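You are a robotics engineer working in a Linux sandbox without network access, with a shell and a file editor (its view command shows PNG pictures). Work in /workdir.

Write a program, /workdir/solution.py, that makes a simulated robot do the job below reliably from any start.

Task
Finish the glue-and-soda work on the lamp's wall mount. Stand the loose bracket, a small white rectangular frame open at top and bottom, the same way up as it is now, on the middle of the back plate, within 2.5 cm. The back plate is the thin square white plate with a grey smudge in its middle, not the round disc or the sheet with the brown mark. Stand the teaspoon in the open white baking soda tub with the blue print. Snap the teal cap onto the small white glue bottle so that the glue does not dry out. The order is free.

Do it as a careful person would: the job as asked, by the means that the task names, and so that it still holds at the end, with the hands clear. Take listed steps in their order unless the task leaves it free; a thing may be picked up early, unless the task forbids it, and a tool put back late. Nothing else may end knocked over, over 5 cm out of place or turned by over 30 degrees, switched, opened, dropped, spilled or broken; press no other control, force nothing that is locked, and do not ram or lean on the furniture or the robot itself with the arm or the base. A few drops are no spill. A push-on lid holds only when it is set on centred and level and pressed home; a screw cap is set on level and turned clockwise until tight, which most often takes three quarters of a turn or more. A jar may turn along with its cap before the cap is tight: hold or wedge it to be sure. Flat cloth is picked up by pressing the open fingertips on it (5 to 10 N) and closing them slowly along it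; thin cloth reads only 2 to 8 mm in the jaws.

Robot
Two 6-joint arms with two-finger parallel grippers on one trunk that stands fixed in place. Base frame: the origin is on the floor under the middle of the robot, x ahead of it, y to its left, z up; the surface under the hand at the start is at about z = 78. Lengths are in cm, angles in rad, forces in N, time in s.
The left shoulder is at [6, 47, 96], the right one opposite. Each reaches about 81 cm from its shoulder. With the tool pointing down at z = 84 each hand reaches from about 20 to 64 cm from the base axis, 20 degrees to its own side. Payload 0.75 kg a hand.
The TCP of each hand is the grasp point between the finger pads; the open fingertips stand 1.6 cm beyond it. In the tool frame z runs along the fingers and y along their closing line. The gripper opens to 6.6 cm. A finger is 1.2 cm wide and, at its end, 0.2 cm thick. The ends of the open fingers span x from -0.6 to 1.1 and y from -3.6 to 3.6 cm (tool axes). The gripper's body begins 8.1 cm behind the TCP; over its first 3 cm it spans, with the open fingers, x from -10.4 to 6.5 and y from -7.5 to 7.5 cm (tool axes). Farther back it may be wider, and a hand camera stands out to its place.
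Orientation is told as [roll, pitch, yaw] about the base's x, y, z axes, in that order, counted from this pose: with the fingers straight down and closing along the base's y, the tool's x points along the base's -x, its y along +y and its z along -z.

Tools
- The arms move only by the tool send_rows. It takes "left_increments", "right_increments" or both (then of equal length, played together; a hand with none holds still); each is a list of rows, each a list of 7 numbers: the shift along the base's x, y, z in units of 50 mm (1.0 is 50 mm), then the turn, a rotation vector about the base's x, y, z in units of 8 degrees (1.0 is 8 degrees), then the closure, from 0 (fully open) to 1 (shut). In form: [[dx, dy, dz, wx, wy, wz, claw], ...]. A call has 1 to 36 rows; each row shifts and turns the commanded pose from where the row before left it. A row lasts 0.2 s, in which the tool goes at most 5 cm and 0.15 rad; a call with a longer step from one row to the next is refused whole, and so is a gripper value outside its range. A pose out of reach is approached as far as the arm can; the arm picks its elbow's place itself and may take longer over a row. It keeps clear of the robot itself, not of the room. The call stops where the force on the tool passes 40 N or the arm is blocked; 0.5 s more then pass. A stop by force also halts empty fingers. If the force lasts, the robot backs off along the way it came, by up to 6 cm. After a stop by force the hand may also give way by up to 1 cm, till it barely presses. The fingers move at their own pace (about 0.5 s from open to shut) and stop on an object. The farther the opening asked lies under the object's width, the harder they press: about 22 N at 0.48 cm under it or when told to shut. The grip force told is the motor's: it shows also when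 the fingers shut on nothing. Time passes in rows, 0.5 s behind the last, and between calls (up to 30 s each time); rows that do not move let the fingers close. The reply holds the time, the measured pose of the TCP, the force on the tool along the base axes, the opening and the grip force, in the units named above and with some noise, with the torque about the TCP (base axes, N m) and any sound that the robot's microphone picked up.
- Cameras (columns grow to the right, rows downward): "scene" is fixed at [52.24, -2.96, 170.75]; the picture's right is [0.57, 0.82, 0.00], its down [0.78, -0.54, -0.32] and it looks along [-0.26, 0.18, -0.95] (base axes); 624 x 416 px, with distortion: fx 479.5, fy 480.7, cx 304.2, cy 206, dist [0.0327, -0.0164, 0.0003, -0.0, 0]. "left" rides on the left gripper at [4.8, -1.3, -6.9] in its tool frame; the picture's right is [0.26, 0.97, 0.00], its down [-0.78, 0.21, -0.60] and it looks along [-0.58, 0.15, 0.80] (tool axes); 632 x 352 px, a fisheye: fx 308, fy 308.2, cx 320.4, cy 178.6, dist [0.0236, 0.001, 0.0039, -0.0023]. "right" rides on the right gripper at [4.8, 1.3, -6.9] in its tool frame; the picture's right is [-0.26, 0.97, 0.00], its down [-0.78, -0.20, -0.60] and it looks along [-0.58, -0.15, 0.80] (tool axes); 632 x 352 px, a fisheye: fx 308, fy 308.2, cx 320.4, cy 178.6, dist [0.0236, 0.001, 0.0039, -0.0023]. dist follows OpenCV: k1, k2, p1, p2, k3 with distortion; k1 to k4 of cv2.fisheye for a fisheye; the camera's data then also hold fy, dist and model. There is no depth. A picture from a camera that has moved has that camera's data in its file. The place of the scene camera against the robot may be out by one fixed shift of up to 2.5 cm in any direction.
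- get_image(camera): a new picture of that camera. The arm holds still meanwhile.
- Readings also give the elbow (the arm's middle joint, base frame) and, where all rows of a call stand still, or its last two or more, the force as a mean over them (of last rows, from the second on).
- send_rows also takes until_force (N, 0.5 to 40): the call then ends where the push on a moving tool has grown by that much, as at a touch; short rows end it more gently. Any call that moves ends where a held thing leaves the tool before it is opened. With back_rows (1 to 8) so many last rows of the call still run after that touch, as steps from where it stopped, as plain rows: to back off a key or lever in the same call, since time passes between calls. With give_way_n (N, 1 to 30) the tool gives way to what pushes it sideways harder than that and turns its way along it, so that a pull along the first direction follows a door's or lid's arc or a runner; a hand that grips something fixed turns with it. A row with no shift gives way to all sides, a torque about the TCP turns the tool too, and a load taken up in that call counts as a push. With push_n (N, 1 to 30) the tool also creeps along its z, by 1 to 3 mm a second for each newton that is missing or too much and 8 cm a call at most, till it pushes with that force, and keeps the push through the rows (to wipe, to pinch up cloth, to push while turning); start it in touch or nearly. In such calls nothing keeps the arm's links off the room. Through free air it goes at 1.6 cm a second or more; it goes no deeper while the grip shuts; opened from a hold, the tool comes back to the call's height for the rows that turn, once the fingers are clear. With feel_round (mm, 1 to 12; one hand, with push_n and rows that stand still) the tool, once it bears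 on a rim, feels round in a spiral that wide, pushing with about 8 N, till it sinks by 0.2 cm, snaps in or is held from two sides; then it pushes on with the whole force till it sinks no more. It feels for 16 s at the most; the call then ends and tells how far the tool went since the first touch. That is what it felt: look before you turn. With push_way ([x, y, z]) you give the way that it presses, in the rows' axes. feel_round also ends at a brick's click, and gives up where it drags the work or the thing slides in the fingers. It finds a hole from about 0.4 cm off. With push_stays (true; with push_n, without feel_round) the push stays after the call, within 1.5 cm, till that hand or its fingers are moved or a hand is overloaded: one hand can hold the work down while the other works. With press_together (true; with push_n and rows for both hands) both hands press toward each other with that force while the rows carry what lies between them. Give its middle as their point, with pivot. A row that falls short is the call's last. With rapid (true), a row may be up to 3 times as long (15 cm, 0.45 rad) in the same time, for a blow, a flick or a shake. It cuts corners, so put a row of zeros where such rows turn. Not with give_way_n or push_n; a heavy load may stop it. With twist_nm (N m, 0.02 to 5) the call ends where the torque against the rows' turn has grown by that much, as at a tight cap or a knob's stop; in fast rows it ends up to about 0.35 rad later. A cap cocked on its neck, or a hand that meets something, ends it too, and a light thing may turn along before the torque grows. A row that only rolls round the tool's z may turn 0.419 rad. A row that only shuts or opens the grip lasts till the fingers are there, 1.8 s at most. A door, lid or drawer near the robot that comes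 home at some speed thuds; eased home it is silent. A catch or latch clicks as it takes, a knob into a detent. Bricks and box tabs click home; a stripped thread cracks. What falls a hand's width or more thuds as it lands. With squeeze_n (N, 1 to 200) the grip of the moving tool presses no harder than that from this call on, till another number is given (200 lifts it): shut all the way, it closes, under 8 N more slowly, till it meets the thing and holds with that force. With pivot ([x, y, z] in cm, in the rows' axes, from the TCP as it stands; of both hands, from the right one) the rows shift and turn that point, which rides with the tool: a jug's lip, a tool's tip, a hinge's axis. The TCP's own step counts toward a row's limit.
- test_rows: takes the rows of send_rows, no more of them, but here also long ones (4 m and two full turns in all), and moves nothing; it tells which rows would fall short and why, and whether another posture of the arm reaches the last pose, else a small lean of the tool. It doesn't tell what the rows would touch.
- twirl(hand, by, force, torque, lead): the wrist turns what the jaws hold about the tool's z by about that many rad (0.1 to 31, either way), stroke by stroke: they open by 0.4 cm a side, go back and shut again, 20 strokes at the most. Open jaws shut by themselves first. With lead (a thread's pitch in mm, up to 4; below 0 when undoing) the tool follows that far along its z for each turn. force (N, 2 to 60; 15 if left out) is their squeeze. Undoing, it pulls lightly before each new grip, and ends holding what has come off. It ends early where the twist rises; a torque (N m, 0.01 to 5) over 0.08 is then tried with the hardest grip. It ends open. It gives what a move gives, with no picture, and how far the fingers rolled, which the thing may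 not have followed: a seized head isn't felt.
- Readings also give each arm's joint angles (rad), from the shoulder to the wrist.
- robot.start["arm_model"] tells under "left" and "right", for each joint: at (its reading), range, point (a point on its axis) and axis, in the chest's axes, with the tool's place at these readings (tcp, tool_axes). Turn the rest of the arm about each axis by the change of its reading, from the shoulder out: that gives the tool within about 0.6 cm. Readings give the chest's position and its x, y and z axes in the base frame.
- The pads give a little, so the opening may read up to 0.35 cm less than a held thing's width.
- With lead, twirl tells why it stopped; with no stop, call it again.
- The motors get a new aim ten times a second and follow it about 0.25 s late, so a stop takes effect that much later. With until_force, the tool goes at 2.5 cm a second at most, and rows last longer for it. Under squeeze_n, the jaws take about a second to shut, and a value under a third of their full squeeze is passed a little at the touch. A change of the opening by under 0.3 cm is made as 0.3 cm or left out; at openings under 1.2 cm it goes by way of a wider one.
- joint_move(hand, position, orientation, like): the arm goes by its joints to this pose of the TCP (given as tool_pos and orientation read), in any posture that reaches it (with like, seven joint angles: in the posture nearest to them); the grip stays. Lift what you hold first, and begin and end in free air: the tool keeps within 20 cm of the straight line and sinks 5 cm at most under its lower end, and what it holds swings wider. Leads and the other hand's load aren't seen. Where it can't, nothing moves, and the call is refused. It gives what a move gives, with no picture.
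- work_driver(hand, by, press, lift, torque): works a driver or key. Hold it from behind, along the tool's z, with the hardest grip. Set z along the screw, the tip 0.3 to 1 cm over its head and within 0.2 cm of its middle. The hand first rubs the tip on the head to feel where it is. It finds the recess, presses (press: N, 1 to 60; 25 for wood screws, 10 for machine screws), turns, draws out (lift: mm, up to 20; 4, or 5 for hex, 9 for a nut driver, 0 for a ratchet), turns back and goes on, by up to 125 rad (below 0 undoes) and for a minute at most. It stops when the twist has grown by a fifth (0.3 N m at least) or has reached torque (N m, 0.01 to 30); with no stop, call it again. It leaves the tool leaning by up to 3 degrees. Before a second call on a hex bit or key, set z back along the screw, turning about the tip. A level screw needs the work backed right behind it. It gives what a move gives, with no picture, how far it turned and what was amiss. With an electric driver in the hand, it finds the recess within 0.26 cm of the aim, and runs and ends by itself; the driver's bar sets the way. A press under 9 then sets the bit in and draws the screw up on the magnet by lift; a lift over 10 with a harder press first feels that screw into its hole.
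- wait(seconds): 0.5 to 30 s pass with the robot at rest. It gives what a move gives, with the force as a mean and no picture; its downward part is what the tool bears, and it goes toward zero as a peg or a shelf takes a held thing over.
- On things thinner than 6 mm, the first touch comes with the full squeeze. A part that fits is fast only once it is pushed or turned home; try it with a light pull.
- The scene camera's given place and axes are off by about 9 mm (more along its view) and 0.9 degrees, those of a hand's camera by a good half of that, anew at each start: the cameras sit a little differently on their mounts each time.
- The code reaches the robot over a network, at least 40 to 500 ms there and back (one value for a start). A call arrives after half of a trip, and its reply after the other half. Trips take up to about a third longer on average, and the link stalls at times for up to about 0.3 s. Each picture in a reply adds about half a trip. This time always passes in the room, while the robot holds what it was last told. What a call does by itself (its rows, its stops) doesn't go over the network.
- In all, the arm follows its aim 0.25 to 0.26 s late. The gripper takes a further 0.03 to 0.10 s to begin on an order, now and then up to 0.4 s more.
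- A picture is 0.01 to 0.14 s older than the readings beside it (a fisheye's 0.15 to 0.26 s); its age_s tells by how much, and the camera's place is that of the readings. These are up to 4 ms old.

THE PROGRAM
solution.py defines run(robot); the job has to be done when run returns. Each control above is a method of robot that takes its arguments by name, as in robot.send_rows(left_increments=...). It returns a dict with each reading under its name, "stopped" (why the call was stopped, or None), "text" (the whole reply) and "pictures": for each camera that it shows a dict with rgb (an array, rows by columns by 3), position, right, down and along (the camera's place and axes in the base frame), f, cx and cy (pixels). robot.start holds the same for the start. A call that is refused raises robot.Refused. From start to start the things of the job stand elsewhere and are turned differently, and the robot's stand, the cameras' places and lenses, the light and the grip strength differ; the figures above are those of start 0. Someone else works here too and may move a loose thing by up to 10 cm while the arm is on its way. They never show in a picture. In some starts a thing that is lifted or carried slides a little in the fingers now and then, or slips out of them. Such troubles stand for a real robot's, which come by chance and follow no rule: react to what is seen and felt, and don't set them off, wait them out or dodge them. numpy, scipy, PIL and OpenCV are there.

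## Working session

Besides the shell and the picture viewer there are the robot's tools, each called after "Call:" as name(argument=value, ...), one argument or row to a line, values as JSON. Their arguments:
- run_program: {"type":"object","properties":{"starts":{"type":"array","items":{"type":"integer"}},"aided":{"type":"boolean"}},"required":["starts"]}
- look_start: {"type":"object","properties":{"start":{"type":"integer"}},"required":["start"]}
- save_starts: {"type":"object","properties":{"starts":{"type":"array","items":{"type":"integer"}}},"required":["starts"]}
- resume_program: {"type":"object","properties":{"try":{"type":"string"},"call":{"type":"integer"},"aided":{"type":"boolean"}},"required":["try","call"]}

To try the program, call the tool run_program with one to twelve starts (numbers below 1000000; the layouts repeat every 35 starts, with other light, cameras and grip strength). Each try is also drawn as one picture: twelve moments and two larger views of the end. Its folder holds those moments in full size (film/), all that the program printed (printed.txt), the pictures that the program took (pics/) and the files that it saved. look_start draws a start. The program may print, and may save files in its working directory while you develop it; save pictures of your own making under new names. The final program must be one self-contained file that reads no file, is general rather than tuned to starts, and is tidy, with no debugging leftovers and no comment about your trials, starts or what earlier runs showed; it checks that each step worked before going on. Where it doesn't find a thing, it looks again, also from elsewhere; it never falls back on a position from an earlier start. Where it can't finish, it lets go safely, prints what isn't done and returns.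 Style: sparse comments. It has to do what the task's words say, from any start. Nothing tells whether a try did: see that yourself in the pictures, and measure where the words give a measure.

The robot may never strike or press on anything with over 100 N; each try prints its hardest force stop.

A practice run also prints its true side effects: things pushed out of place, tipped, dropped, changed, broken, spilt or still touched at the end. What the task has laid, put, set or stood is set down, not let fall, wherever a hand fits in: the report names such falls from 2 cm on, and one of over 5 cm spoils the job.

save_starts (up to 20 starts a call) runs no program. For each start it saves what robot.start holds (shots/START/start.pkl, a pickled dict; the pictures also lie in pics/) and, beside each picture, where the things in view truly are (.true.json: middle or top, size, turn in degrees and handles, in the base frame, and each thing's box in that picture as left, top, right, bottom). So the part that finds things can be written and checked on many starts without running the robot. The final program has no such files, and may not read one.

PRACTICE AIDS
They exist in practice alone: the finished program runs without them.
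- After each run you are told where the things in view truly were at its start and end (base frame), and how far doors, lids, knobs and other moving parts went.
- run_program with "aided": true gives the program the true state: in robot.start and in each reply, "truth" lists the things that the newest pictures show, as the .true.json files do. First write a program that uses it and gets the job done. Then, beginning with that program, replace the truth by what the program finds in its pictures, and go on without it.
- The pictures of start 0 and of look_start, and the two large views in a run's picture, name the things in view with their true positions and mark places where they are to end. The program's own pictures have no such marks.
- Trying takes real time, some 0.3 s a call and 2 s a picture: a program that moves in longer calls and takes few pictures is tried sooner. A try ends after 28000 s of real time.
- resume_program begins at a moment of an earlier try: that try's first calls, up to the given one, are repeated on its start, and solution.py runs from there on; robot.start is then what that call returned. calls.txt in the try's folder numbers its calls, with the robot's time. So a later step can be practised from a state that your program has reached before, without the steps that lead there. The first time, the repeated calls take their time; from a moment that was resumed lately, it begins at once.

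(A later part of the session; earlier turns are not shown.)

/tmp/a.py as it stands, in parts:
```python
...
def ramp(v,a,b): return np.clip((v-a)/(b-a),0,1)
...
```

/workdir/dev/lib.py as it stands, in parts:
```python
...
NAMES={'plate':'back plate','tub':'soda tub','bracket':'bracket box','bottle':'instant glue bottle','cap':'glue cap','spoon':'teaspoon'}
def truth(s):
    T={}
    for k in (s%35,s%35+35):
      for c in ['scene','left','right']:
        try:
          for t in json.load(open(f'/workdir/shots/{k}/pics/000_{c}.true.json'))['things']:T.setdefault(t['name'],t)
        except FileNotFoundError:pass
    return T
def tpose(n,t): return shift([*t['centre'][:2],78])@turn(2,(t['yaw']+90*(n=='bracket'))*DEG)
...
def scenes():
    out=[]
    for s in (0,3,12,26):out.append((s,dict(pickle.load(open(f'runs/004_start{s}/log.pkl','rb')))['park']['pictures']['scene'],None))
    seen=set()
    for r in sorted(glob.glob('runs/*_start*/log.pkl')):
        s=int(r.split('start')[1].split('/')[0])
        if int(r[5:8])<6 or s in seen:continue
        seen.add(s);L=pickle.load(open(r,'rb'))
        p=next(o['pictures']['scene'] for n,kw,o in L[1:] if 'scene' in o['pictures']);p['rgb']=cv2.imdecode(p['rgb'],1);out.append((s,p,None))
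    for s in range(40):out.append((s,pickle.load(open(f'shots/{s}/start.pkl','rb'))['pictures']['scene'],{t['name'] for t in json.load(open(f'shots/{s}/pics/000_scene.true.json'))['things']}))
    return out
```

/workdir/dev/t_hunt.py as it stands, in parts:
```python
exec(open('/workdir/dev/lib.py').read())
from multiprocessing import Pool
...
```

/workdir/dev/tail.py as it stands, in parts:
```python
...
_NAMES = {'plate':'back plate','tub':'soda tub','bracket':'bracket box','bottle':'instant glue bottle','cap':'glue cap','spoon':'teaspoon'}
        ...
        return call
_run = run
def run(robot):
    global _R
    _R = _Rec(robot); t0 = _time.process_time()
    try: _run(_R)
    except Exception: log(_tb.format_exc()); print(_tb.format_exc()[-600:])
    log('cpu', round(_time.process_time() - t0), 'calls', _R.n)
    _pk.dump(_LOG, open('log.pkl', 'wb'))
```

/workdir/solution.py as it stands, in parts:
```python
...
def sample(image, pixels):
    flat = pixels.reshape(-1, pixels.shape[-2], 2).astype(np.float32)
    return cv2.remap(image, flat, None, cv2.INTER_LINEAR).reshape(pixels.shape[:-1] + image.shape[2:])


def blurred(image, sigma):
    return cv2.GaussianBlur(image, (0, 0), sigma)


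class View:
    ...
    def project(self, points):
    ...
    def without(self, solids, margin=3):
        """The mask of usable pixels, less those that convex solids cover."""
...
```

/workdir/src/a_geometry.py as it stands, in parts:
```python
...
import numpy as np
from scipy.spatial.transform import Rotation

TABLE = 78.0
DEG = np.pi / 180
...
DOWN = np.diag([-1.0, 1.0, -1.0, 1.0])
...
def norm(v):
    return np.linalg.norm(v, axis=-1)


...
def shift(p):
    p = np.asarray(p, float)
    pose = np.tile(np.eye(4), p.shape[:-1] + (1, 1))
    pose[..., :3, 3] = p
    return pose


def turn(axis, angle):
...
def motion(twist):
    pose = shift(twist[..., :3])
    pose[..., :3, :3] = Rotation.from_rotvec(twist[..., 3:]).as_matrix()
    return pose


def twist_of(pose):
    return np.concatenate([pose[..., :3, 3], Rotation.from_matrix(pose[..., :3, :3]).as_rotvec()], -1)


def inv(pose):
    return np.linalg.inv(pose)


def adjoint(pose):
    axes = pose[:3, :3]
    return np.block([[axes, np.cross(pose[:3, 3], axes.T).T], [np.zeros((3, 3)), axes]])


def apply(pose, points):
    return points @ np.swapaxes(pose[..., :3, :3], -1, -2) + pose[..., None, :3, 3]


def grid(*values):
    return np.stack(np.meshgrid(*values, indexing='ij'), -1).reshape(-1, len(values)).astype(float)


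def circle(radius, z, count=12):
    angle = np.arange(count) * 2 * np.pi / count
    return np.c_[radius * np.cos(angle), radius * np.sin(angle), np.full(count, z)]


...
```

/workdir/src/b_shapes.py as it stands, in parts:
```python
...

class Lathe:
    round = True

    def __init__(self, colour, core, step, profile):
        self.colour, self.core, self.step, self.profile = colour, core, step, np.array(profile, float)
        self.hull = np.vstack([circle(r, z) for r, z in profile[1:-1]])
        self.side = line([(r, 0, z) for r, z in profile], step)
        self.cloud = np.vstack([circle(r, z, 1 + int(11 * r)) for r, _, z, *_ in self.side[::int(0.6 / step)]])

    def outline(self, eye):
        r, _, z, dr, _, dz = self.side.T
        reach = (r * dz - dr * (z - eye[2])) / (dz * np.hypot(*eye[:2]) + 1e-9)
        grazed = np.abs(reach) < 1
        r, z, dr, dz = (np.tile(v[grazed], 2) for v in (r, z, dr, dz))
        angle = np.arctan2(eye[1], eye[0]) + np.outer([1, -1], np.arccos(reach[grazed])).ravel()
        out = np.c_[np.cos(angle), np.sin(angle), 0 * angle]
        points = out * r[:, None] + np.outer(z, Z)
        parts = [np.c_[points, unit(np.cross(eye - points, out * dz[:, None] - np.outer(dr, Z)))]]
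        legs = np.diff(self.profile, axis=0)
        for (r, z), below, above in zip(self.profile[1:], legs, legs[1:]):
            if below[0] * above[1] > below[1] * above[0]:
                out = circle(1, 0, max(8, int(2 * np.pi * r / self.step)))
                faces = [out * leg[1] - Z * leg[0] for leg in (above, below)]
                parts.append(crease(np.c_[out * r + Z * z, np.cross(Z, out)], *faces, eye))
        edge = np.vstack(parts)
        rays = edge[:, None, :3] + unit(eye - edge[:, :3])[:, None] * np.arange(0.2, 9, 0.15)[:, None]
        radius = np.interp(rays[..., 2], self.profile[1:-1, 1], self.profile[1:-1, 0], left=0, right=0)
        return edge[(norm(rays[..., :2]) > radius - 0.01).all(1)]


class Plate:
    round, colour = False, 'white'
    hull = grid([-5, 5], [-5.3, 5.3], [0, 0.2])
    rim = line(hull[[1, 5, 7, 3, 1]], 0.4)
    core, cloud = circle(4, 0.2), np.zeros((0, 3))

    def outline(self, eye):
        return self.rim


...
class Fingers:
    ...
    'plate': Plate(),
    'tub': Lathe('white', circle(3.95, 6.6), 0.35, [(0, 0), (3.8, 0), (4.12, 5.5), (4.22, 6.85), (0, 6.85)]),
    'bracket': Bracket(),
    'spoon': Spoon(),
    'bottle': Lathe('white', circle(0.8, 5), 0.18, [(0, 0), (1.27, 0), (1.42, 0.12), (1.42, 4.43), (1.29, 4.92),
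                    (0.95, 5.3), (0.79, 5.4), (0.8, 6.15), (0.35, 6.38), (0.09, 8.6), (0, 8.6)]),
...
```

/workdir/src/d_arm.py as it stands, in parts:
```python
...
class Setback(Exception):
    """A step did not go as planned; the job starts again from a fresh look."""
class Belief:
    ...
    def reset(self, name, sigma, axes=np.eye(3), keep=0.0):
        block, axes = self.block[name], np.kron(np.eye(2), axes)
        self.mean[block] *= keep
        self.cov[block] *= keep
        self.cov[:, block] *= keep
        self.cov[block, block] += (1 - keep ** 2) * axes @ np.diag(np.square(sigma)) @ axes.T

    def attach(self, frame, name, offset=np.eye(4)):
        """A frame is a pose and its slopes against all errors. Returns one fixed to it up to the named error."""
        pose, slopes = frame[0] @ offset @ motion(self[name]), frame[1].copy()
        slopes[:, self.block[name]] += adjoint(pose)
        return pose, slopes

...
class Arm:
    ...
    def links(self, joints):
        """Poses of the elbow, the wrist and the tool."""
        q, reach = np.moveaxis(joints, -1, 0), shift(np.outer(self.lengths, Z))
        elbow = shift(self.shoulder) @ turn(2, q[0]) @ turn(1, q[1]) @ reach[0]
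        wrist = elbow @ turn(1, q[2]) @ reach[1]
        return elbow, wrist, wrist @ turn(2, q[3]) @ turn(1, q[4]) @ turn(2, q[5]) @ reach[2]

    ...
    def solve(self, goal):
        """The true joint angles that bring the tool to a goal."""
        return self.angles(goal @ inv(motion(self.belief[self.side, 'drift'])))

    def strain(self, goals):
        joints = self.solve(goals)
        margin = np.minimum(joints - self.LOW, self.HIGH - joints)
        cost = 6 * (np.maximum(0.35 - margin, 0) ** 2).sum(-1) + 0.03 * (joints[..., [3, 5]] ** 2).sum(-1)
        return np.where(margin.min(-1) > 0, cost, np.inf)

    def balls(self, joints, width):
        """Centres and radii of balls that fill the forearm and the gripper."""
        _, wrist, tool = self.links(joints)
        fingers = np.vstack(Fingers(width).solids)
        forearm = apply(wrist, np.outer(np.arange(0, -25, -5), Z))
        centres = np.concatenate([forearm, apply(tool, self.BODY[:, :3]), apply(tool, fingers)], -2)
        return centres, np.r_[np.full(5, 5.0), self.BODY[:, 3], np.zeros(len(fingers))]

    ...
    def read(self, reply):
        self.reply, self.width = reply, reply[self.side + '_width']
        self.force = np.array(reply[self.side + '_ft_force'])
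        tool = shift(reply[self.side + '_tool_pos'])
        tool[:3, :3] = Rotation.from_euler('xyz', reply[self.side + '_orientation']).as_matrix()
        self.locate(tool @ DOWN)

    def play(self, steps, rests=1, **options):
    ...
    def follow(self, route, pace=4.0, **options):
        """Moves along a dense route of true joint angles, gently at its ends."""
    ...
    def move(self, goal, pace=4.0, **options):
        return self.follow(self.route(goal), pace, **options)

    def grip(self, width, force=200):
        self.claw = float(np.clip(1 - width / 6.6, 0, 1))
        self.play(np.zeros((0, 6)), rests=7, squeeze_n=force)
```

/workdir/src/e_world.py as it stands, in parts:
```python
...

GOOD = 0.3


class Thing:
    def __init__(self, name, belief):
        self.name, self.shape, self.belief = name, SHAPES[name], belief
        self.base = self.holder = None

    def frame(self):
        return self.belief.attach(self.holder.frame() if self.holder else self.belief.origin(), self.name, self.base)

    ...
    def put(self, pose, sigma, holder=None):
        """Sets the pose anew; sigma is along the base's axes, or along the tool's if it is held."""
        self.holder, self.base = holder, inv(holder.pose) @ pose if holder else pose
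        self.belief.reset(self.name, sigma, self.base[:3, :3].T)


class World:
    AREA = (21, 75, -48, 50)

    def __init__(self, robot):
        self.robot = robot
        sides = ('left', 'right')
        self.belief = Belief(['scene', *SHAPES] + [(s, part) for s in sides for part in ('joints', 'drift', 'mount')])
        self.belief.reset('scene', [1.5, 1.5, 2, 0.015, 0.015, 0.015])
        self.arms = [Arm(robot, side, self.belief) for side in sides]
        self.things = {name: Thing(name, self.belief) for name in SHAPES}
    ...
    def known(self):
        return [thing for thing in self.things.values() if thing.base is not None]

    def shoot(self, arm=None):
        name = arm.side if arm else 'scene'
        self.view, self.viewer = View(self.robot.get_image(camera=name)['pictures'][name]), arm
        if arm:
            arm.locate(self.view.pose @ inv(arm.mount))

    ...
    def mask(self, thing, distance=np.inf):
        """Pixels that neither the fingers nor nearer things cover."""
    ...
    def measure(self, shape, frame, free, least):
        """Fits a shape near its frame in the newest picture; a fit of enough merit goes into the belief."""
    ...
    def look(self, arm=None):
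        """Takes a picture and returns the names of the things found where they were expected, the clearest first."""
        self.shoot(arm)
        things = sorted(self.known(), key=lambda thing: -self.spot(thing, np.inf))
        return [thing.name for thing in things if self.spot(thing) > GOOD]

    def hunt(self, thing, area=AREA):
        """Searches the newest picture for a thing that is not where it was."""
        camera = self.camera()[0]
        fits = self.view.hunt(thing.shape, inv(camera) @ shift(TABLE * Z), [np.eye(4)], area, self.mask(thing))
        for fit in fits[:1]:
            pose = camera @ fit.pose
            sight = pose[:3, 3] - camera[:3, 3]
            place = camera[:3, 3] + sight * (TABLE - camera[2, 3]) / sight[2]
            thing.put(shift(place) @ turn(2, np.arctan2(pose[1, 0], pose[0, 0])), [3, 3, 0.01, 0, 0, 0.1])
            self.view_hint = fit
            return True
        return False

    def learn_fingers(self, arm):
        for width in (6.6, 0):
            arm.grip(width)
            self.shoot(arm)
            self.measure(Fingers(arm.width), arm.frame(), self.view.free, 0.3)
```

View /workdir/dev/m1.png

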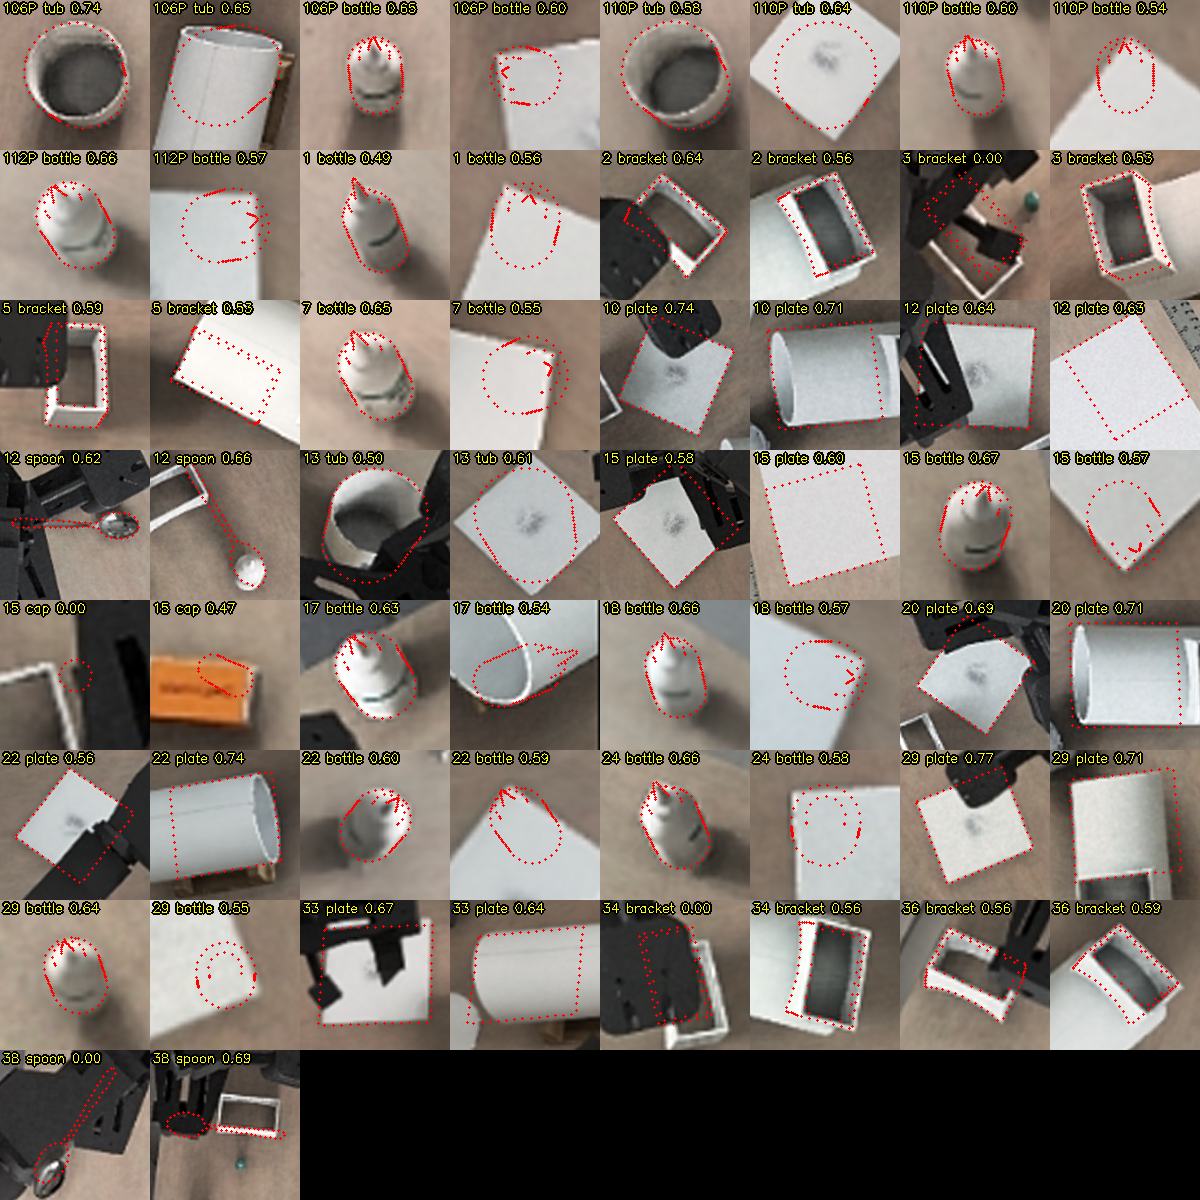

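```bash
cd /workdir; python3 - <<'E'
s=open('src/b_shapes.py').read()
s=s.replace("'steel'","'grey'").replace("Lathe('white', circle(3.95, 6.6)","Lathe('grey', circle(2.5, 4)").replace("Lathe('white', circle(0.8, 5)","Lathe('grey', circle(0.8, 4)")
open('src/b_shapes.py','w').write(s)
s=open('src/c_view.py').read()
s=s.replace("'steel'","'grey'").replace("around).mean(-1)) / 2","around).mean(-1) ** 2) / 2").replace("ramp(red - warm / 2, -0.1, -0.4)","ramp(red - warm / 2, -0.1, -0.4) * (warm < 0)")
open('src/c_view.py','w').write(s)
s=open('src/a_geometry.py').read()
s=s.replace("from scipy.spatial.transform","from scipy.spatial import cKDTree\nfrom scipy.spatial.transform")
s+='''
def pointing(point, yaw, tilt):
    """Tool poses with level jaws; the tilt swings the fingers from straight down toward the yaw."""
    return shift(point) @ turn(2, yaw) @ turn(1, -tilt) @ DOWN


def heading(pose):
    return np.arctan2(pose[1, 0], pose[0, 0])

'''
open('src/a_geometry.py','w').write(s)
s=open('src/e_world.py').read()
s=s[:s.index("    def hunt(")]+'''    def hunt(self, thing, area=AREA):
        """Searches the newest picture for a thing whose place is not known."""
        camera, slopes = self.camera()
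        table = inv(camera) @ shift(TABLE * Z)
        if not self.view.colours:
            self.view.classify(table, self.mask(thing, 0))
        for fit in self.view.hunt(thing.shape, table, thing.shape.rests, area, self.mask(thing)):
            pose = camera @ fit.pose
            rest = max(thing.shape.rests, key=lambda rest: rest[2, :3] @ pose[2, :3])
            sight = pose[:3, 3] - camera[:3, 3]
            place = camera[:3, 3] + sight * (TABLE + rest[2, 3] - camera[2, 3]) / sight[2] - rest[2, 3] * Z
            if fit.merit > 0.55 and all(norm(place - other) > 2 for other in thing.mistakes):
                thing.put(shift(place) @ turn(2, heading(pose @ inv(rest))) @ rest, [0.4, 0.4, 0.01, 0, 0, 0.1])
                along = adjoint(inv(thing.pose)) @ slopes
                upright = np.kron(np.eye(2), thing.pose[2:3, :3])
                self.belief.tie(thing.name, (np.diag([1, 1, 1, 0, 0, 0]) - upright[:1].T @ upright[:1]) @ along)
                self.spot(thing)
                return True
        return False

    def survey(self):
        """With the arms aside, checks every thing from above and notes what else stands on the table."""
        for arm in self.arms:
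            self.park(arm)
        found = self.look()
        lost = [thing for thing in self.things.values() if thing.name not in found and not thing.holder]
        for thing in lost:
            thing.base = None
        self.view.classify(inv(self.camera()[0]) @ shift(TABLE * Z), self.view.free)
        for thing in lost:
            self.hunt(thing)
        eye = inv(self.camera()[0])
        solids = [apply(eye @ thing.pose, thing.shape.hull) for thing in self.known()]
        odd = blurred(self.view.without(solids, 8) * (1 - self.view.colours['bare']), 2)
        points = grid(np.arange(24, 78, 1.5), np.arange(-45, 60, 1.5), TABLE + np.arange(1, 12, 2.5))
        feet = points * [1, 1, 0] + TABLE * Z
        self.clutter = points[(sample(odd, self.view.project(apply(eye, points))) > 0.6)
                              & (sample(blurred(odd, 6), self.view.project(apply(eye, feet))) > 0.15)]

    def gaps(self, arm, joints, width, ignore=()):
        """Clearance of the arm and its load from the table and the things, and from the clutter."""
        centres, radii = arm.balls(joints, width)
        heights = (centres[..., 2] - radii)[:, radii > 0]
        clouds = [np.zeros((1, 3))]
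        for thing in self.known():
            if thing.name not in ignore and thing.holder is arm:
                load = apply(arm.links(joints)[2] @ inv(arm.pose) @ thing.pose, thing.shape.cloud[::2])
                centres, radii = np.hstack([centres, load]), np.r_[radii, np.zeros(load.shape[1])]
                heights = np.hstack([heights, load[..., 2]])
            elif thing.name not in ignore:
                clouds.append(apply(thing.pose, thing.shape.cloud))
        floor = np.where(centres[..., 0] - radii < PLATFORM[0], centres[..., 2] - radii - PLATFORM[1], 9).min(1)
        hard, soft = ((cKDTree(np.vstack(points)).query(centres, distance_upper_bound=9)[0] - radii).min(1)
                      for points in (clouds, [clouds[0], self.clutter]))
        return np.minimum(hard, np.minimum(floor, heights.min(1) - TABLE)), soft

    def cost(self, arm, goals, width, ignore=(), least=0.5):
        cost = arm.strain(goals)
        able = np.isfinite(cost)
        if able.any():
            hard, soft = self.gaps(arm, arm.solve(goals[able]), width, ignore)
            cost[able] += np.where(hard < least, np.inf, 3 * ramp(hard, least + 2, least) ** 2) + 2 * ramp(soft, 2, 0)
        return cost

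    def travel(self, arm, goal):
        """Goes to a goal by the lowest route that is clear."""
        routes = [arm.route(goal, lift) for lift in (0, 0.08, 0.16, 0.26, 0.4)]
        risks = []
        for route in routes:
            hard, soft = self.gaps(arm, route, arm.width)
            risks.append(ramp(min(3, hard[0], hard[-1]) - hard.min(), 0.3, 3) * 10
                         + ramp(min(2, soft[0], soft[-1]) - soft.min(), 0.3, 3) * 3)
        if not arm.follow(routes[np.argmin(np.array(risks) + 0.05 * np.arange(len(routes)))]):
            raise Setback('the arm was stopped on its way')

    def park(self, arm):
        goal = pointing([30, np.copysign(52, arm.shoulder[1]), TABLE + 27], 0, 0)
        if norm(arm.pose[:3, 3] - goal[:3, 3]) > 6:
            self.travel(arm, goal)

    def take_over(self, arm):
        for other in self.arms:
            if other is not arm:
                self.park(other)

    def overlook(self, arm, point, swing=None, distance=18):
        """Looks at a point from some way off, if asked with the hand swung from the arm's own heading."""
        self.take_over(arm)
        out = point - arm.shoulder
        yaw, tilt = grid(np.arange(-120, 121, 15), np.arange(-20, 71, 10)).T * DEG
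        goals = pointing(point, np.arctan2(out[1], out[0]) + yaw, tilt) @ shift([0.3 * distance - 2.7, 0, -distance])
        cost = self.cost(arm, goals, arm.width, least=2) + 1.5 * tilt ** 2
        cost += 0.1 * norm(arm.solve(goals) - arm.joints) ** 2 if swing is None else 2 * (yaw - swing) ** 2
        if not np.isfinite(cost.min()):
            raise Setback('no view of the place')
        self.travel(arm, goals[cost.argmin()])
        return self.look(arm)

    def learn_fingers(self, arm):
        for width in (0, 6.6):
            arm.grip(width)
            self.shoot(arm)
            self.measure(Fingers(arm.width), arm.frame(), self.view.free, GOOD)

    def practise(self, arm, things):
        """Learns the errors of an arm from its own fingers and from views of things."""
        if not arm.practised:
            self.learn_fingers(arm)
            for thing, swing in zip(things * 2, (0, -0.9, 0.9)):
                self.overlook(arm, thing.pose[:3, 3] + 2 * Z, swing)
            arm.practised = True

    def confirm(self, arm, thing):
        if thing.name not in self.look(arm):
            raise Setback(f'the {thing.name} is not where it was')

'''
s=s.replace("GOOD = 0.3\n","GOOD = 0.3  # merit of a fit that counts as a sighting\nPLATFORM = (19, 85)  # front and top of the robot's own stand\n")
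s=s.replace("        self.base = self.holder = None\n","        self.base, self.holder, self.mistakes = None, None, []\n")
s=s.replace("AREA = (21, 75, -48, 50)","AREA = (21, 69, -46, 50)")
s=s.replace("""        self.belief.reset(self.name, sigma, self.base[:3, :3].T)
""","""        self.belief.reset(self.name, sigma, self.base[:3, :3].T)
""")
open('src/e_world.py','w').write(s)
s=open('src/d_arm.py').read()
s=s.replace("    def attach(",'''    def tie(self, name, slopes):
        """Lets an error share in others."""
        mix = np.eye(len(self.mean))
        mix[self.block[name]] += slopes
        self.cov = mix @ self.cov @ mix.T

    def attach(''')
open('src/d_arm.py','w').write(s)
s=open('src/b_shapes.py').read()
s=s.replace("class Lathe:\n    round = True\n","class Shape:\n    round, rests = False, [np.eye(4)]\n\n\nclass Lathe(Shape):\n    round = True\n")
for c in ('Plate','Bracket','Spoon','Fingers'):s=s.replace(f'class {c}:',f'class {c}(Shape):')
s=s.replace("round, colour = False, ","colour = ")
open('src/b_shapes.py','w').write(s)
E
cat > src/f_jobs.py <<'E'

# The jobs

PAD = 0.38  # the middle of the finger pads along the tool's x
TIP = 1.5  # the fingertips along the tool's z


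class Job:
    """Takes a thing to its target."""
    tilts = np.arange(-45, 46, 15)

    def __init__(self, world):
        self.world, self.thing, self.target = world, world.things[self.names[0]], world.things[self.names[1]]

    def grasps(self):
        """Tool poses on the thing as it lies, and their costs."""
        pose = self.thing.pose
        axis = pose[:3, 2 * self.thing.shape.round]
        yaws = np.arange(0, 360, 15) * DEG if abs(axis[2]) > 0.9 else np.arctan2(axis[1], axis[0]) + np.array([0, np.pi])
        yaw, tilt = grid(yaws, self.tilts * DEG).T
        tools = pointing(apply(pose, np.array([self.spot]))[0], yaw, tilt) @ shift([-PAD, 0, self.depth - TIP])
        lowest = apply(tools, np.array([(PAD - 0.5, 0, TIP), (PAD + 0.5, 0, TIP)]))[..., 2].min(1)
        return shift(np.outer(np.maximum(TABLE + 0.1 - lowest, 0), Z)) @ tools, 1.5 * tilt ** 2

    def endings(self, arm, grasp):
        """Tool poses that bring the thing to its goals with this grasp, and their costs."""
        goals, cost = self.goals()
        tools = goals @ grasp
        cost = cost + self.world.cost(arm, tools, self.opening, self.names) + arm.strain(shift(self.hover * Z) @ tools)
        return tools, cost + 0.5 * (1 + tools[:, 2, 2])

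    def plan(self):
        tools, base = self.grasps()
        grasps, options = inv(self.thing.pose) @ tools, []
        for arm in self.world.arms:
            costs = base + sum(self.world.cost(arm, tools @ shift(-back * Z), self.opening, self.names[:1]) * share
                               for back, share in ((0, 1), (4, 0.3), (9, 0.3)))
            for i in np.argsort(costs)[:min(30, np.isfinite(costs).sum())]:
                ends, cost = self.endings(arm, grasps[i])
                cost += 0.03 * norm(arm.solve(ends) - arm.solve(tools[i])) ** 2
                options.append((costs[i] + cost.min(), arm, grasps[i]))
        best = min(options, key=lambda option: option[0], default=[np.inf])
        if not np.isfinite(best[0]):
            raise Setback(f'no arm can take the {self.thing.name} to the {self.target.name}')
        return best[1:]

    def pick(self):
        world, thing = self.world, self.thing
        arm, grasp = self.plan()
        world.take_over(arm)
        world.practise(arm, [self.target, thing])
        arm.grip(self.opening)
        world.travel(arm, thing.pose @ grasp @ shift(-9 * Z))
        world.confirm(arm, thing)
        for back in (5, 3, 1.5, 0.6, 0):
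            if not arm.move(thing.pose @ grasp @ shift(-back * Z), 1.5):
                raise Setback(f'the hand met something on its way to the {thing.name}')
            if back in (5, 3):
                world.confirm(arm, thing)
        arm.grip(0, self.squeeze)
        if not self.widths[0] < arm.width < self.widths[1]:
            raise Setback(f'the fingers missed the {thing.name}')
        held = inv(arm.pose) @ thing.pose
        held[1, 3] -= apply(held, np.array([self.spot]))[0, 1]
        thing.put(arm.pose @ held, self.slack, arm)
        arm.move(shift((self.hover + 2) * Z) @ arm.pose, 2)
        world.look(arm)

    def aim(self, arm):
        """Picks the goal for the thing in hand, relative to the target."""
        grasp = inv(self.thing.pose) @ arm.pose
        tools, cost = self.endings(arm, grasp)
        cost += 0.03 * norm(arm.solve(tools) - arm.joints) ** 2
        if not np.isfinite(cost.min()):
            raise Setback(f'the {self.target.name} is out of reach')
        self.goal = inv(self.target.pose) @ tools[cost.argmin()] @ inv(grasp)

    def above(self, arm, height):
        return shift(height * Z) @ self.target.pose @ self.goal @ inv(self.thing.pose) @ arm.pose

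    def let_go(self, arm):
        pose = self.thing.pose
        arm.grip(self.opening)
        self.thing.put(pose, [0.3, 0.3, 0.2, 0.03, 0.03, 0.05])
        arm.move(arm.pose @ shift(-8 * Z), 2)


class BracketJob(Job):
    names, task = ('bracket', 'plate'), 'stand the bracket on the back plate'
    spot, depth, opening, squeeze, widths = (0, 0, 3), 1.2, 5.8, 12, (3.3, 4.4)
    slack, hover = [0.2, 0.05, 0.2, 0.01, 0.05, 0.02], 4

    def goals(self):
        yaws = np.arange(0, 360, 15) * DEG
        return self.target.pose @ shift(0.2 * Z) @ turn(2, yaws), 0 * yaws

    def deliver(self, arm):
        self.aim(arm)
        self.world.travel(arm, self.above(arm, self.hover))
        self.world.confirm(arm, self.target)
        for height in (2, 1, 0.3, -0.1):
            arm.move(self.above(arm, height), 1.5)
        self.let_go(arm)
        self.world.look(arm)


class CapJob(Job):
    names, task = ('cap', 'bottle'), 'snap the cap onto the glue bottle'
    spot, depth, opening, squeeze, widths = (0, 0, 2.1), 0.7, 3.2, 200, (0.7, 1.7)
    slack, hover = [0.15, 0.04, 0.15, 0.02, 0.06, 0.02], 7
    seat = 6.3

    def goals(self):
        yaws = np.arange(0, 360, 15) * DEG
        return self.target.pose @ shift(self.seat * Z) @ turn(2, yaws), 0 * yaws

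    def deliver(self, arm):
        self.aim(arm)
        self.world.travel(arm, self.above(arm, self.hover))
        self.world.confirm(arm, self.target)
        for height in (5, 4, 3.3, 2.8, 2.3, 1.8, 1.2, 0.6):
            arm.move(self.above(arm, height), 1)
            self.world.look(arm)
        for _ in range(8):
            going = arm.play(np.array([[0, 0, -0.3, 0, 0, 0]]), rests=3)
            self.world.look(arm)
            if not going or arm.force[2] > 32:
                break
        arm.play(np.array([[0, 0, 1, 0, 0, 0]]), rests=3)
        self.let_go(arm)
        self.world.look(arm)


class SpoonJob(Job):
    names, task = ('spoon', 'tub'), 'stand the teaspoon in the soda tub'
    spot, depth, opening, squeeze, widths = (-2, 0, 0.6), 0.5, 3.0, 200, (0.15, 1.2)
    slack, hover = [0.2, 0.05, 0.15, 0.05, 0.06, 0.03], 9

    def goals(self):
        yaw, pitch, roll = grid(np.arange(0, 360, 20), [52, 62], np.arange(-90, 91, 30)).T * DEG
        tips = self.target.pose @ turn(2, yaw) @ shift([1.5, 0, 0.7])
        return tips @ turn(1, pitch) @ turn(0, roll) @ shift([-7, 0, -0.7]), 0.2 * roll ** 2

    def deliver(self, arm):
        self.aim(arm)
        self.world.travel(arm, self.above(arm, self.hover))
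        self.world.look(arm)
        for height in (7, 4, 2, 0.8, 0):
            arm.move(self.above(arm, height), 1.5)
            self.world.look(arm)
        self.let_go(arm)
        self.world.overlook(arm, self.target.pose[:3, 3] + 4 * Z)


def run(robot):
    world = World(robot)
    world.survey()
    for kind in (BracketJob, CapJob, SpoonJob):
        job = kind(world)
        try:
            job.pick()
            job.deliver(job.thing.holder)
        except Setback as setback:
            print(setback)
    world.survey()
E
python3 - <<'E'
s=open('/workdir/dev/tail.py').read()
s=s.replace("_run = run\n",'''_FITS = []; _LASTFIT = {}
def _wrap(cls, name, after):
    f = getattr(cls, name)
    def g(self, *a, **k):
        out = f(self, *a, **k); after(self, out, *a, **k); return out
    setattr(cls, name, g)
def _tr(v, fit, shape, *a):
    if fit: _LASTFIT[shape] = fit
_wrap(View, 'track', _tr)
_wrap(World, 'shoot', lambda *a: _LASTFIT.clear())
def _centre(t): return apply(t.pose, (t.shape.hull.min(0) + t.shape.hull.max(0))[None] / 2)[0]
def _look(w, found, arm=None):
    o = ''
    for t in w.known():
        f = _LASTFIT.get(t.shape)
        if f and (f.seen > .25 or t.holder): o += f" {'+' if t.name in found else '-'}{t.name[:3]}{'H' * bool(t.holder)} {f.merit:.2f}/{f.seen:.1f}/{f.surprise:.0f}"
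    log(f'#{_R.n} LOOK', arm.side if arm else 'scene', o)
    _FITS.append((_R.n, [(t.name, t.name in found, inv(w.camera()[0]) @ t.pose, _LASTFIT.get(t.shape)) for t in w.known()]))
    for t in w.known():
        T = _R.truth.get(_NAMES[t.name])
        if T and t.holder:
            j = {'cap': 'bottle', 'spoon': 'tub', 'bracket': 'plate'}[t.name]; U = _R.truth.get(_NAMES[j])
            log('      held', t.name, 'est', _centre(t), 'tilt', round(np.arccos(t.pose[2, 2]) / DEG, 1), 'true', T['centre'], T['tilt'], *(['| rel est', _centre(t) - _centre(w.things[j]), 'true', np.subtract(T['centre'], U['centre']), 'tgt tilt', U['tilt']] if U and w.things[j].base is not None else []))
_wrap(World, 'look', _look)
def _play(a, ok, steps, *r, **k):
    x = {k: v for k, v in a.reply.items() if not k.startswith(('left', 'right', 'chest', 'text', 'truth', 'pict', 'stopped', 'time', 'stops so')) or 'reach' in k}
    log(f'#{_R.n} {a.side[0]} n={len(steps)}', a.pose[:3, 3], 'w', a.width, 'F', a.force, a.reply['stopped'] or '', x or '', end=' ')
    log() if not getattr(a, 'goal', 0) else None
def log(*a, **k): print(*a, file=_OUT, flush=True, **k)
_wrap(Arm, 'play', _play)
_f = Arm.follow
def _follow(a, route, *r, **k):
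    a.goal = 1; out = _f(a, route, *r, **k); a.goal = 0; g = a.links(route[-1])[2] @ motion(a.belief[a.side, 'drift'])
    log('err', a.pose[:3, 3] - g[:3, 3], round(norm(twist_of(inv(g) @ a.pose)[3:]) / DEG, 1)); return out
Arm.follow = _follow
_wrap(World, 'hunt', lambda w, ok, t, *a: log('HUNT', t.name, ok and t.pose[:3, 3], (_R.truth.get(_NAMES[t.name]) or {}).get('centre')))
_wrap(Job, 'plan', lambda j, o: log('PLAN', j.thing.name, o[0].side, o[0].solve(j.thing.pose @ o[1]), 'tool z', (j.thing.pose @ o[1])[:3, 2], 'x', (j.thing.pose @ o[1])[:3, 0]))
_wrap(Job, 'aim', lambda j, o, a: log('AIM', j.thing.name, a.solve(j.above(a, 0)), 'tool z', j.above(a, 0)[:3, 2], 'x', j.above(a, 0)[:3, 0]))
_si = Setback.__init__
Setback.__init__ = lambda s, m: (log('SETBACK', m), _si(s, m))[1]
_run = run
''').replace("    _pk.dump(_LOG, open('log.pkl', 'wb'))","    _pk.dump(_LOG, open('log.pkl', 'wb')); _pk.dump([(n, [(a, b, c, f and (f.pose, f.merit, f.seen)) for a, b, c, f in L]) for n, L in _FITS], open('fits.pkl', 'wb'))")
open('/workdir/dev/tail.py','w').write(s)
E
cat > dev/t_plan.py <<'E'
exec(open('/workdir/dev/lib.py').read())
class Fake:pass
for s in range(35):
    R=Fake();R.start=pickle.load(open(f'shots/{s}/start.pkl','rb'));W=World(R);T=truth(s);o=f'{s:2d}'
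    for t in W.things.values():t.put(tpose(t.name,T[NAMES[t.name]]),np.zeros(6))
    for K in (BracketJob,CapJob,SpoonJob):
        j=K(W);t0=time.time()
        try:
            a,g=j.plan();p=j.thing.pose@g;e,c=j.endings(a,g);k=(c+.03*norm(a.solve(e)-a.solve(p))**2).argmin();e=e[k]
            o+=f' | {a.side[0]} tilt {np.arccos(-p[2,2])/DEG:2.0f}>{np.arccos(-e[2,2])/DEG:2.0f} gap {min(9,W.gaps(a,a.solve(p)[None],j.opening,j.names[:1])[0][0]):.1f} c {c[k]:.1f} {time.time()-t0:.1f}s'
            j.thing.put(e@inv(g),np.zeros(6))
        except Setback as x:o+=' | '+str(x)
    print(o)
E
python3 dev/t_plan.py
```

```text
 0 | l tilt  0> 0 gap 9.0 c 0.0 0.0s | l tilt  0> 0 gap 2.6 c 0.0 0.4s | r tilt  0>58 gap 9.0 c 0.7 0.1s
 1 | l tilt  0> 0 gap 9.0 c 0.0 0.0s | r tilt  0> 0 gap 6.4 c 0.0 0.3s | r tilt  0>52 gap 5.9 c 0.4 0.1s
 2 | l tilt  0> 0 gap 9.0 c 0.0 0.1s | l tilt  0> 0 gap 2.5 c 0.0 0.4s | r tilt  0>52 gap 3.1 c 0.4 0.1s
 3 | l tilt  0> 0 gap 1.9 c 0.0 0.0s | l tilt  0> 0 gap 2.9 c 0.0 0.4s | r tilt 15>37 gap 6.4 c 0.1 0.1s
 4 | l tilt 15>15 gap 1.7 c 0.0 0.1s | l tilt 15>15 gap 2.2 c 0.0 0.3s | r tilt 15>47 gap 7.0 c 0.3 0.1s
 5 | l tilt  0> 0 gap 9.0 c 0.0 0.1s | r tilt  0> 0 gap 3.9 c 0.0 0.3s | r tilt  0>58 gap 2.9 c 0.5 0.1s
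 6 | l tilt  0> 0 gap 6.4 c 0.0 0.1s | l tilt 15>15 gap 2.7 c 0.0 0.3s | r tilt 15>37 gap 7.0 c 0.1 0.1s
 7 | l tilt  0> 0 gap 6.2 c 0.0 0.0s | r tilt 30>30 gap 7.3 c 0.1 0.2s | r tilt  0>52 gap 2.9 c 0.3 0.1s
 8 | l tilt  0> 0 gap 4.4 c 0.0 0.0s | r tilt 15>15 gap 2.8 c 0.0 0.4s | r tilt  0>58 gap 3.6 c 0.6 0.0s
 9 | l tilt  0> 0 gap 3.9 c 0.0 0.0s | l tilt  0> 0 gap 2.4 c 0.0 0.3s | r tilt 15>37 gap 7.0 c 0.1 0.1s
10 | l tilt  0> 0 gap 2.3 c 0.0 0.1s | l tilt  0> 0 gap 3.0 c 0.0 0.4s | r tilt  0>52 gap 9.0 c 0.3 0.1s
11 | l tilt  0> 0 gap 3.2 c 0.0 0.0s | r tilt 15>15 gap 3.1 c 0.0 0.4s | r tilt 15>37 gap 7.0 c 0.1 0.1s
12 | l tilt  0> 0 gap 4.5 c 0.0 0.0s | r tilt 15>15 gap 4.8 c 0.0 0.3s | r tilt  0>52 gap 2.7 c 0.3 0.1s
13 | l tilt  0> 0 gap 3.1 c 0.0 0.0s | l tilt  0> 0 gap 2.6 c 0.0 0.3s | r tilt 15>47 gap 2.9 c 0.3 0.0s
14 | l tilt  0> 0 gap 9.0 c 0.0 0.0s | l tilt  0> 0 gap 2.6 c 0.0 0.4s | r tilt 15>63 gap 6.4 c 1.2 0.0s
15 | l tilt  0> 0 gap 5.2 c 0.0 0.0s | r tilt 15>15 gap 9.0 c 0.0 0.3s | r tilt  0>58 gap 7.1 c 0.6 0.1s
16 | l tilt  0> 0 gap 5.8 c 0.0 0.0s | l tilt  0> 0 gap 2.5 c 0.0 0.3s | r tilt 15>37 gap 7.0 c 0.2 0.1s
17 | l tilt  0> 0 gap 0.5 c 0.0 0.0s | r tilt  0> 0 gap 4.2 c 0.0 0.4s | r tilt 15>37 gap 3.2 c 0.1 0.1s
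18 | l tilt  0> 0 gap 5.2 c 0.0 0.0s | r tilt 15>15 gap 9.0 c 0.0 0.2s | r tilt 15>37 gap 7.0 c 0.1 0.1s
19 | l tilt  0> 0 gap 5.4 c 0.0 0.0s | r tilt  0> 0 gap 2.7 c 0.0 0.4s | r tilt  0>58 gap 6.5 c 0.4 0.1s
20 | l tilt  0> 0 gap 9.0 c 0.0 0.0s | l tilt  0> 0 gap 2.5 c 0.0 0.3s | r tilt  0>58 gap 6.3 c 0.5 0.1s
21 | l tilt  0> 0 gap 7.5 c 0.0 0.1s | r tilt 15>15 gap 9.0 c 0.0 0.3s | r tilt 30>49 gap 2.7 c 0.7 0.1s
22 | l tilt  0> 0 gap 3.0 c 0.0 0.0s | r tilt 15>15 gap 9.0 c 0.0 0.2s | r tilt  0>58 gap 4.0 c 0.5 0.1s
23 | l tilt  0> 0 gap 9.0 c 0.0 0.0s | l tilt  0> 0 gap 2.6 c 0.0 0.3s | r tilt 15>37 gap 7.0 c 0.1 0.1s
24 | l tilt  0> 0 gap 9.0 c 0.0 0.0s | r tilt  0> 0 gap 9.0 c 0.0 0.3s | r tilt  0>52 gap 2.3 c 0.4 0.2s
25 | l tilt  0> 0 gap 3.0 c 0.0 0.0s | l tilt  0> 0 gap 2.5 c 0.0 0.4s | r tilt 15>44 gap 8.3 c 0.3 0.1s
26 | l tilt  0> 0 gap 6.0 c 0.0 0.0s | l tilt 15>15 gap 2.0 c 0.0 0.4s | r tilt  0>58 gap 9.0 c 0.4 0.2s
27 | l tilt  0> 0 gap 5.7 c 0.0 0.1s | l tilt  0> 0 gap 2.6 c 0.0 0.4s | r tilt 15>60 gap 8.3 c 1.3 0.0s
28 | l tilt 15>15 gap 9.0 c 0.0 0.1s | r tilt 15>15 gap 7.4 c 0.0 0.3s | no arm can take the spoon to the tub
29 | l tilt  0> 0 gap 9.0 c 0.0 0.0s | r tilt 15>15 gap 3.1 c 0.0 0.4s | r tilt  0>52 gap 2.7 c 0.7 0.0s
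30 | l tilt  0> 0 gap 9.0 c 0.0 0.0s | r tilt 15>15 gap 1.7 c 0.2 0.3s | r tilt 15>37 gap 7.0 c 0.1 0.1s
31 | l tilt 15>15 gap 2.1 c 0.0 0.0s | l tilt 15>15 gap 2.4 c 0.0 0.5s | r tilt  0>52 gap 2.9 c 0.4 0.1s
32 | l tilt  0> 0 gap 4.9 c 0.0 0.0s | r tilt 15>15 gap 2.5 c 0.0 0.3s | r tilt 15>47 gap 7.0 c 0.2 0.1s
33 | l tilt 15>15 gap 4.4 c 0.0 0.1s | r tilt  0> 0 gap 7.5 c 0.0 0.3s | r tilt  0>52 gap 4.4 c 0.4 0.1s
34 | l tilt  0> 0 gap 9.0 c 0.0 0.1s | l tilt 15>15 gap 3.4 c 0.0 0.2s | r tilt  0>72 gap 0.9 c 2.5 0.0s
```

```bash
cd /workdir; cat > mk.sh <<'E'
cd /workdir; cat src/[a-y]_*.py > dev/clean.py; cat dev/clean.py $1 dev/tail.py > solution.py; python3 -c "import ast;ast.parse(open('solution.py').read())"
E
sh mk.sh
```

```text
(no output)
```

Call:
run_program(
  starts=[0],
  aided=true,
)

```text
start 0: the program ran to its end; ended at 185 s after 111 calls; force stops 0; side effects: none; picture: runs/007_start0/film.png
truly, at the start (base frame, cm): bracket box middle [33.5, 30.5, 80.0], turned -90.0 degrees; back plate middle [45.2, 28.6, 78.1], turned -15.0 degrees; teaspoon middle [34.2, -18.7, 78.7], turned 5.0 degrees; soda tub middle [48.6, 7.1, 81.5], turned 48.0 degrees; instant glue bottle middle [34.8, 4.8, 82.3], turned -157.0 degrees; glue cap middle [33.0, 10.0, 79.4], turned -90.0 degrees; pipe lamp body middle [60.8, 26.0, 83.6], turned -114.0 degrees; small powder cup middle [62.3, 12.8, 79.6], turned -90.0 degrees; marked pipe middle [57.0, 53.0, 84.8], turned -90.0 degrees
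truly, at the end (base frame, cm): bracket box middle [27.7, 23.1, 80.0], turned -89.0 degrees; back plate middle [45.2, 28.6, 78.1], turned -15.0 degrees; teaspoon middle [46.8, 6.0, 83.5], turned -55.0 degrees; soda tub middle [48.2, 4.1, 81.5], turned 58.0 degrees; instant glue bottle middle [34.8, 4.7, 82.3], turned -157.0 degrees; marked pipe middle [57.0, 53.0, 84.8], turned -90.0 degrees; drawing compass middle [58.1, -63.5, 78.6], turned 0.0 degrees; pencil middle [58.6, -58.5, 78.4], turned 4.0 degrees; pipe cradle middle [57.0, 53.0, 79.8], turned -90.0 degrees; compass leg middle [59.6, -65.9, 78.6], turned to 12.0 degrees (shut 0.0, open 75.0); paper sheet middle [60.5, -40.0, 78.0], its own corners [[49.7, -25.3, 78.0], [50.2, -55.0, 78.0], [71.2, -54.7, 78.0], [70.7, -25.0, 78.0]], 100% lying open; top disc middle [55.0, 70.0, 78.1], turned -90.0 degrees
truly, parts that move: compass leg turns from 0 (shut) to 75 (open) degrees: 12 at the start, 12 to 12 on the way, 12 at the end
the bracket is not where it was
```

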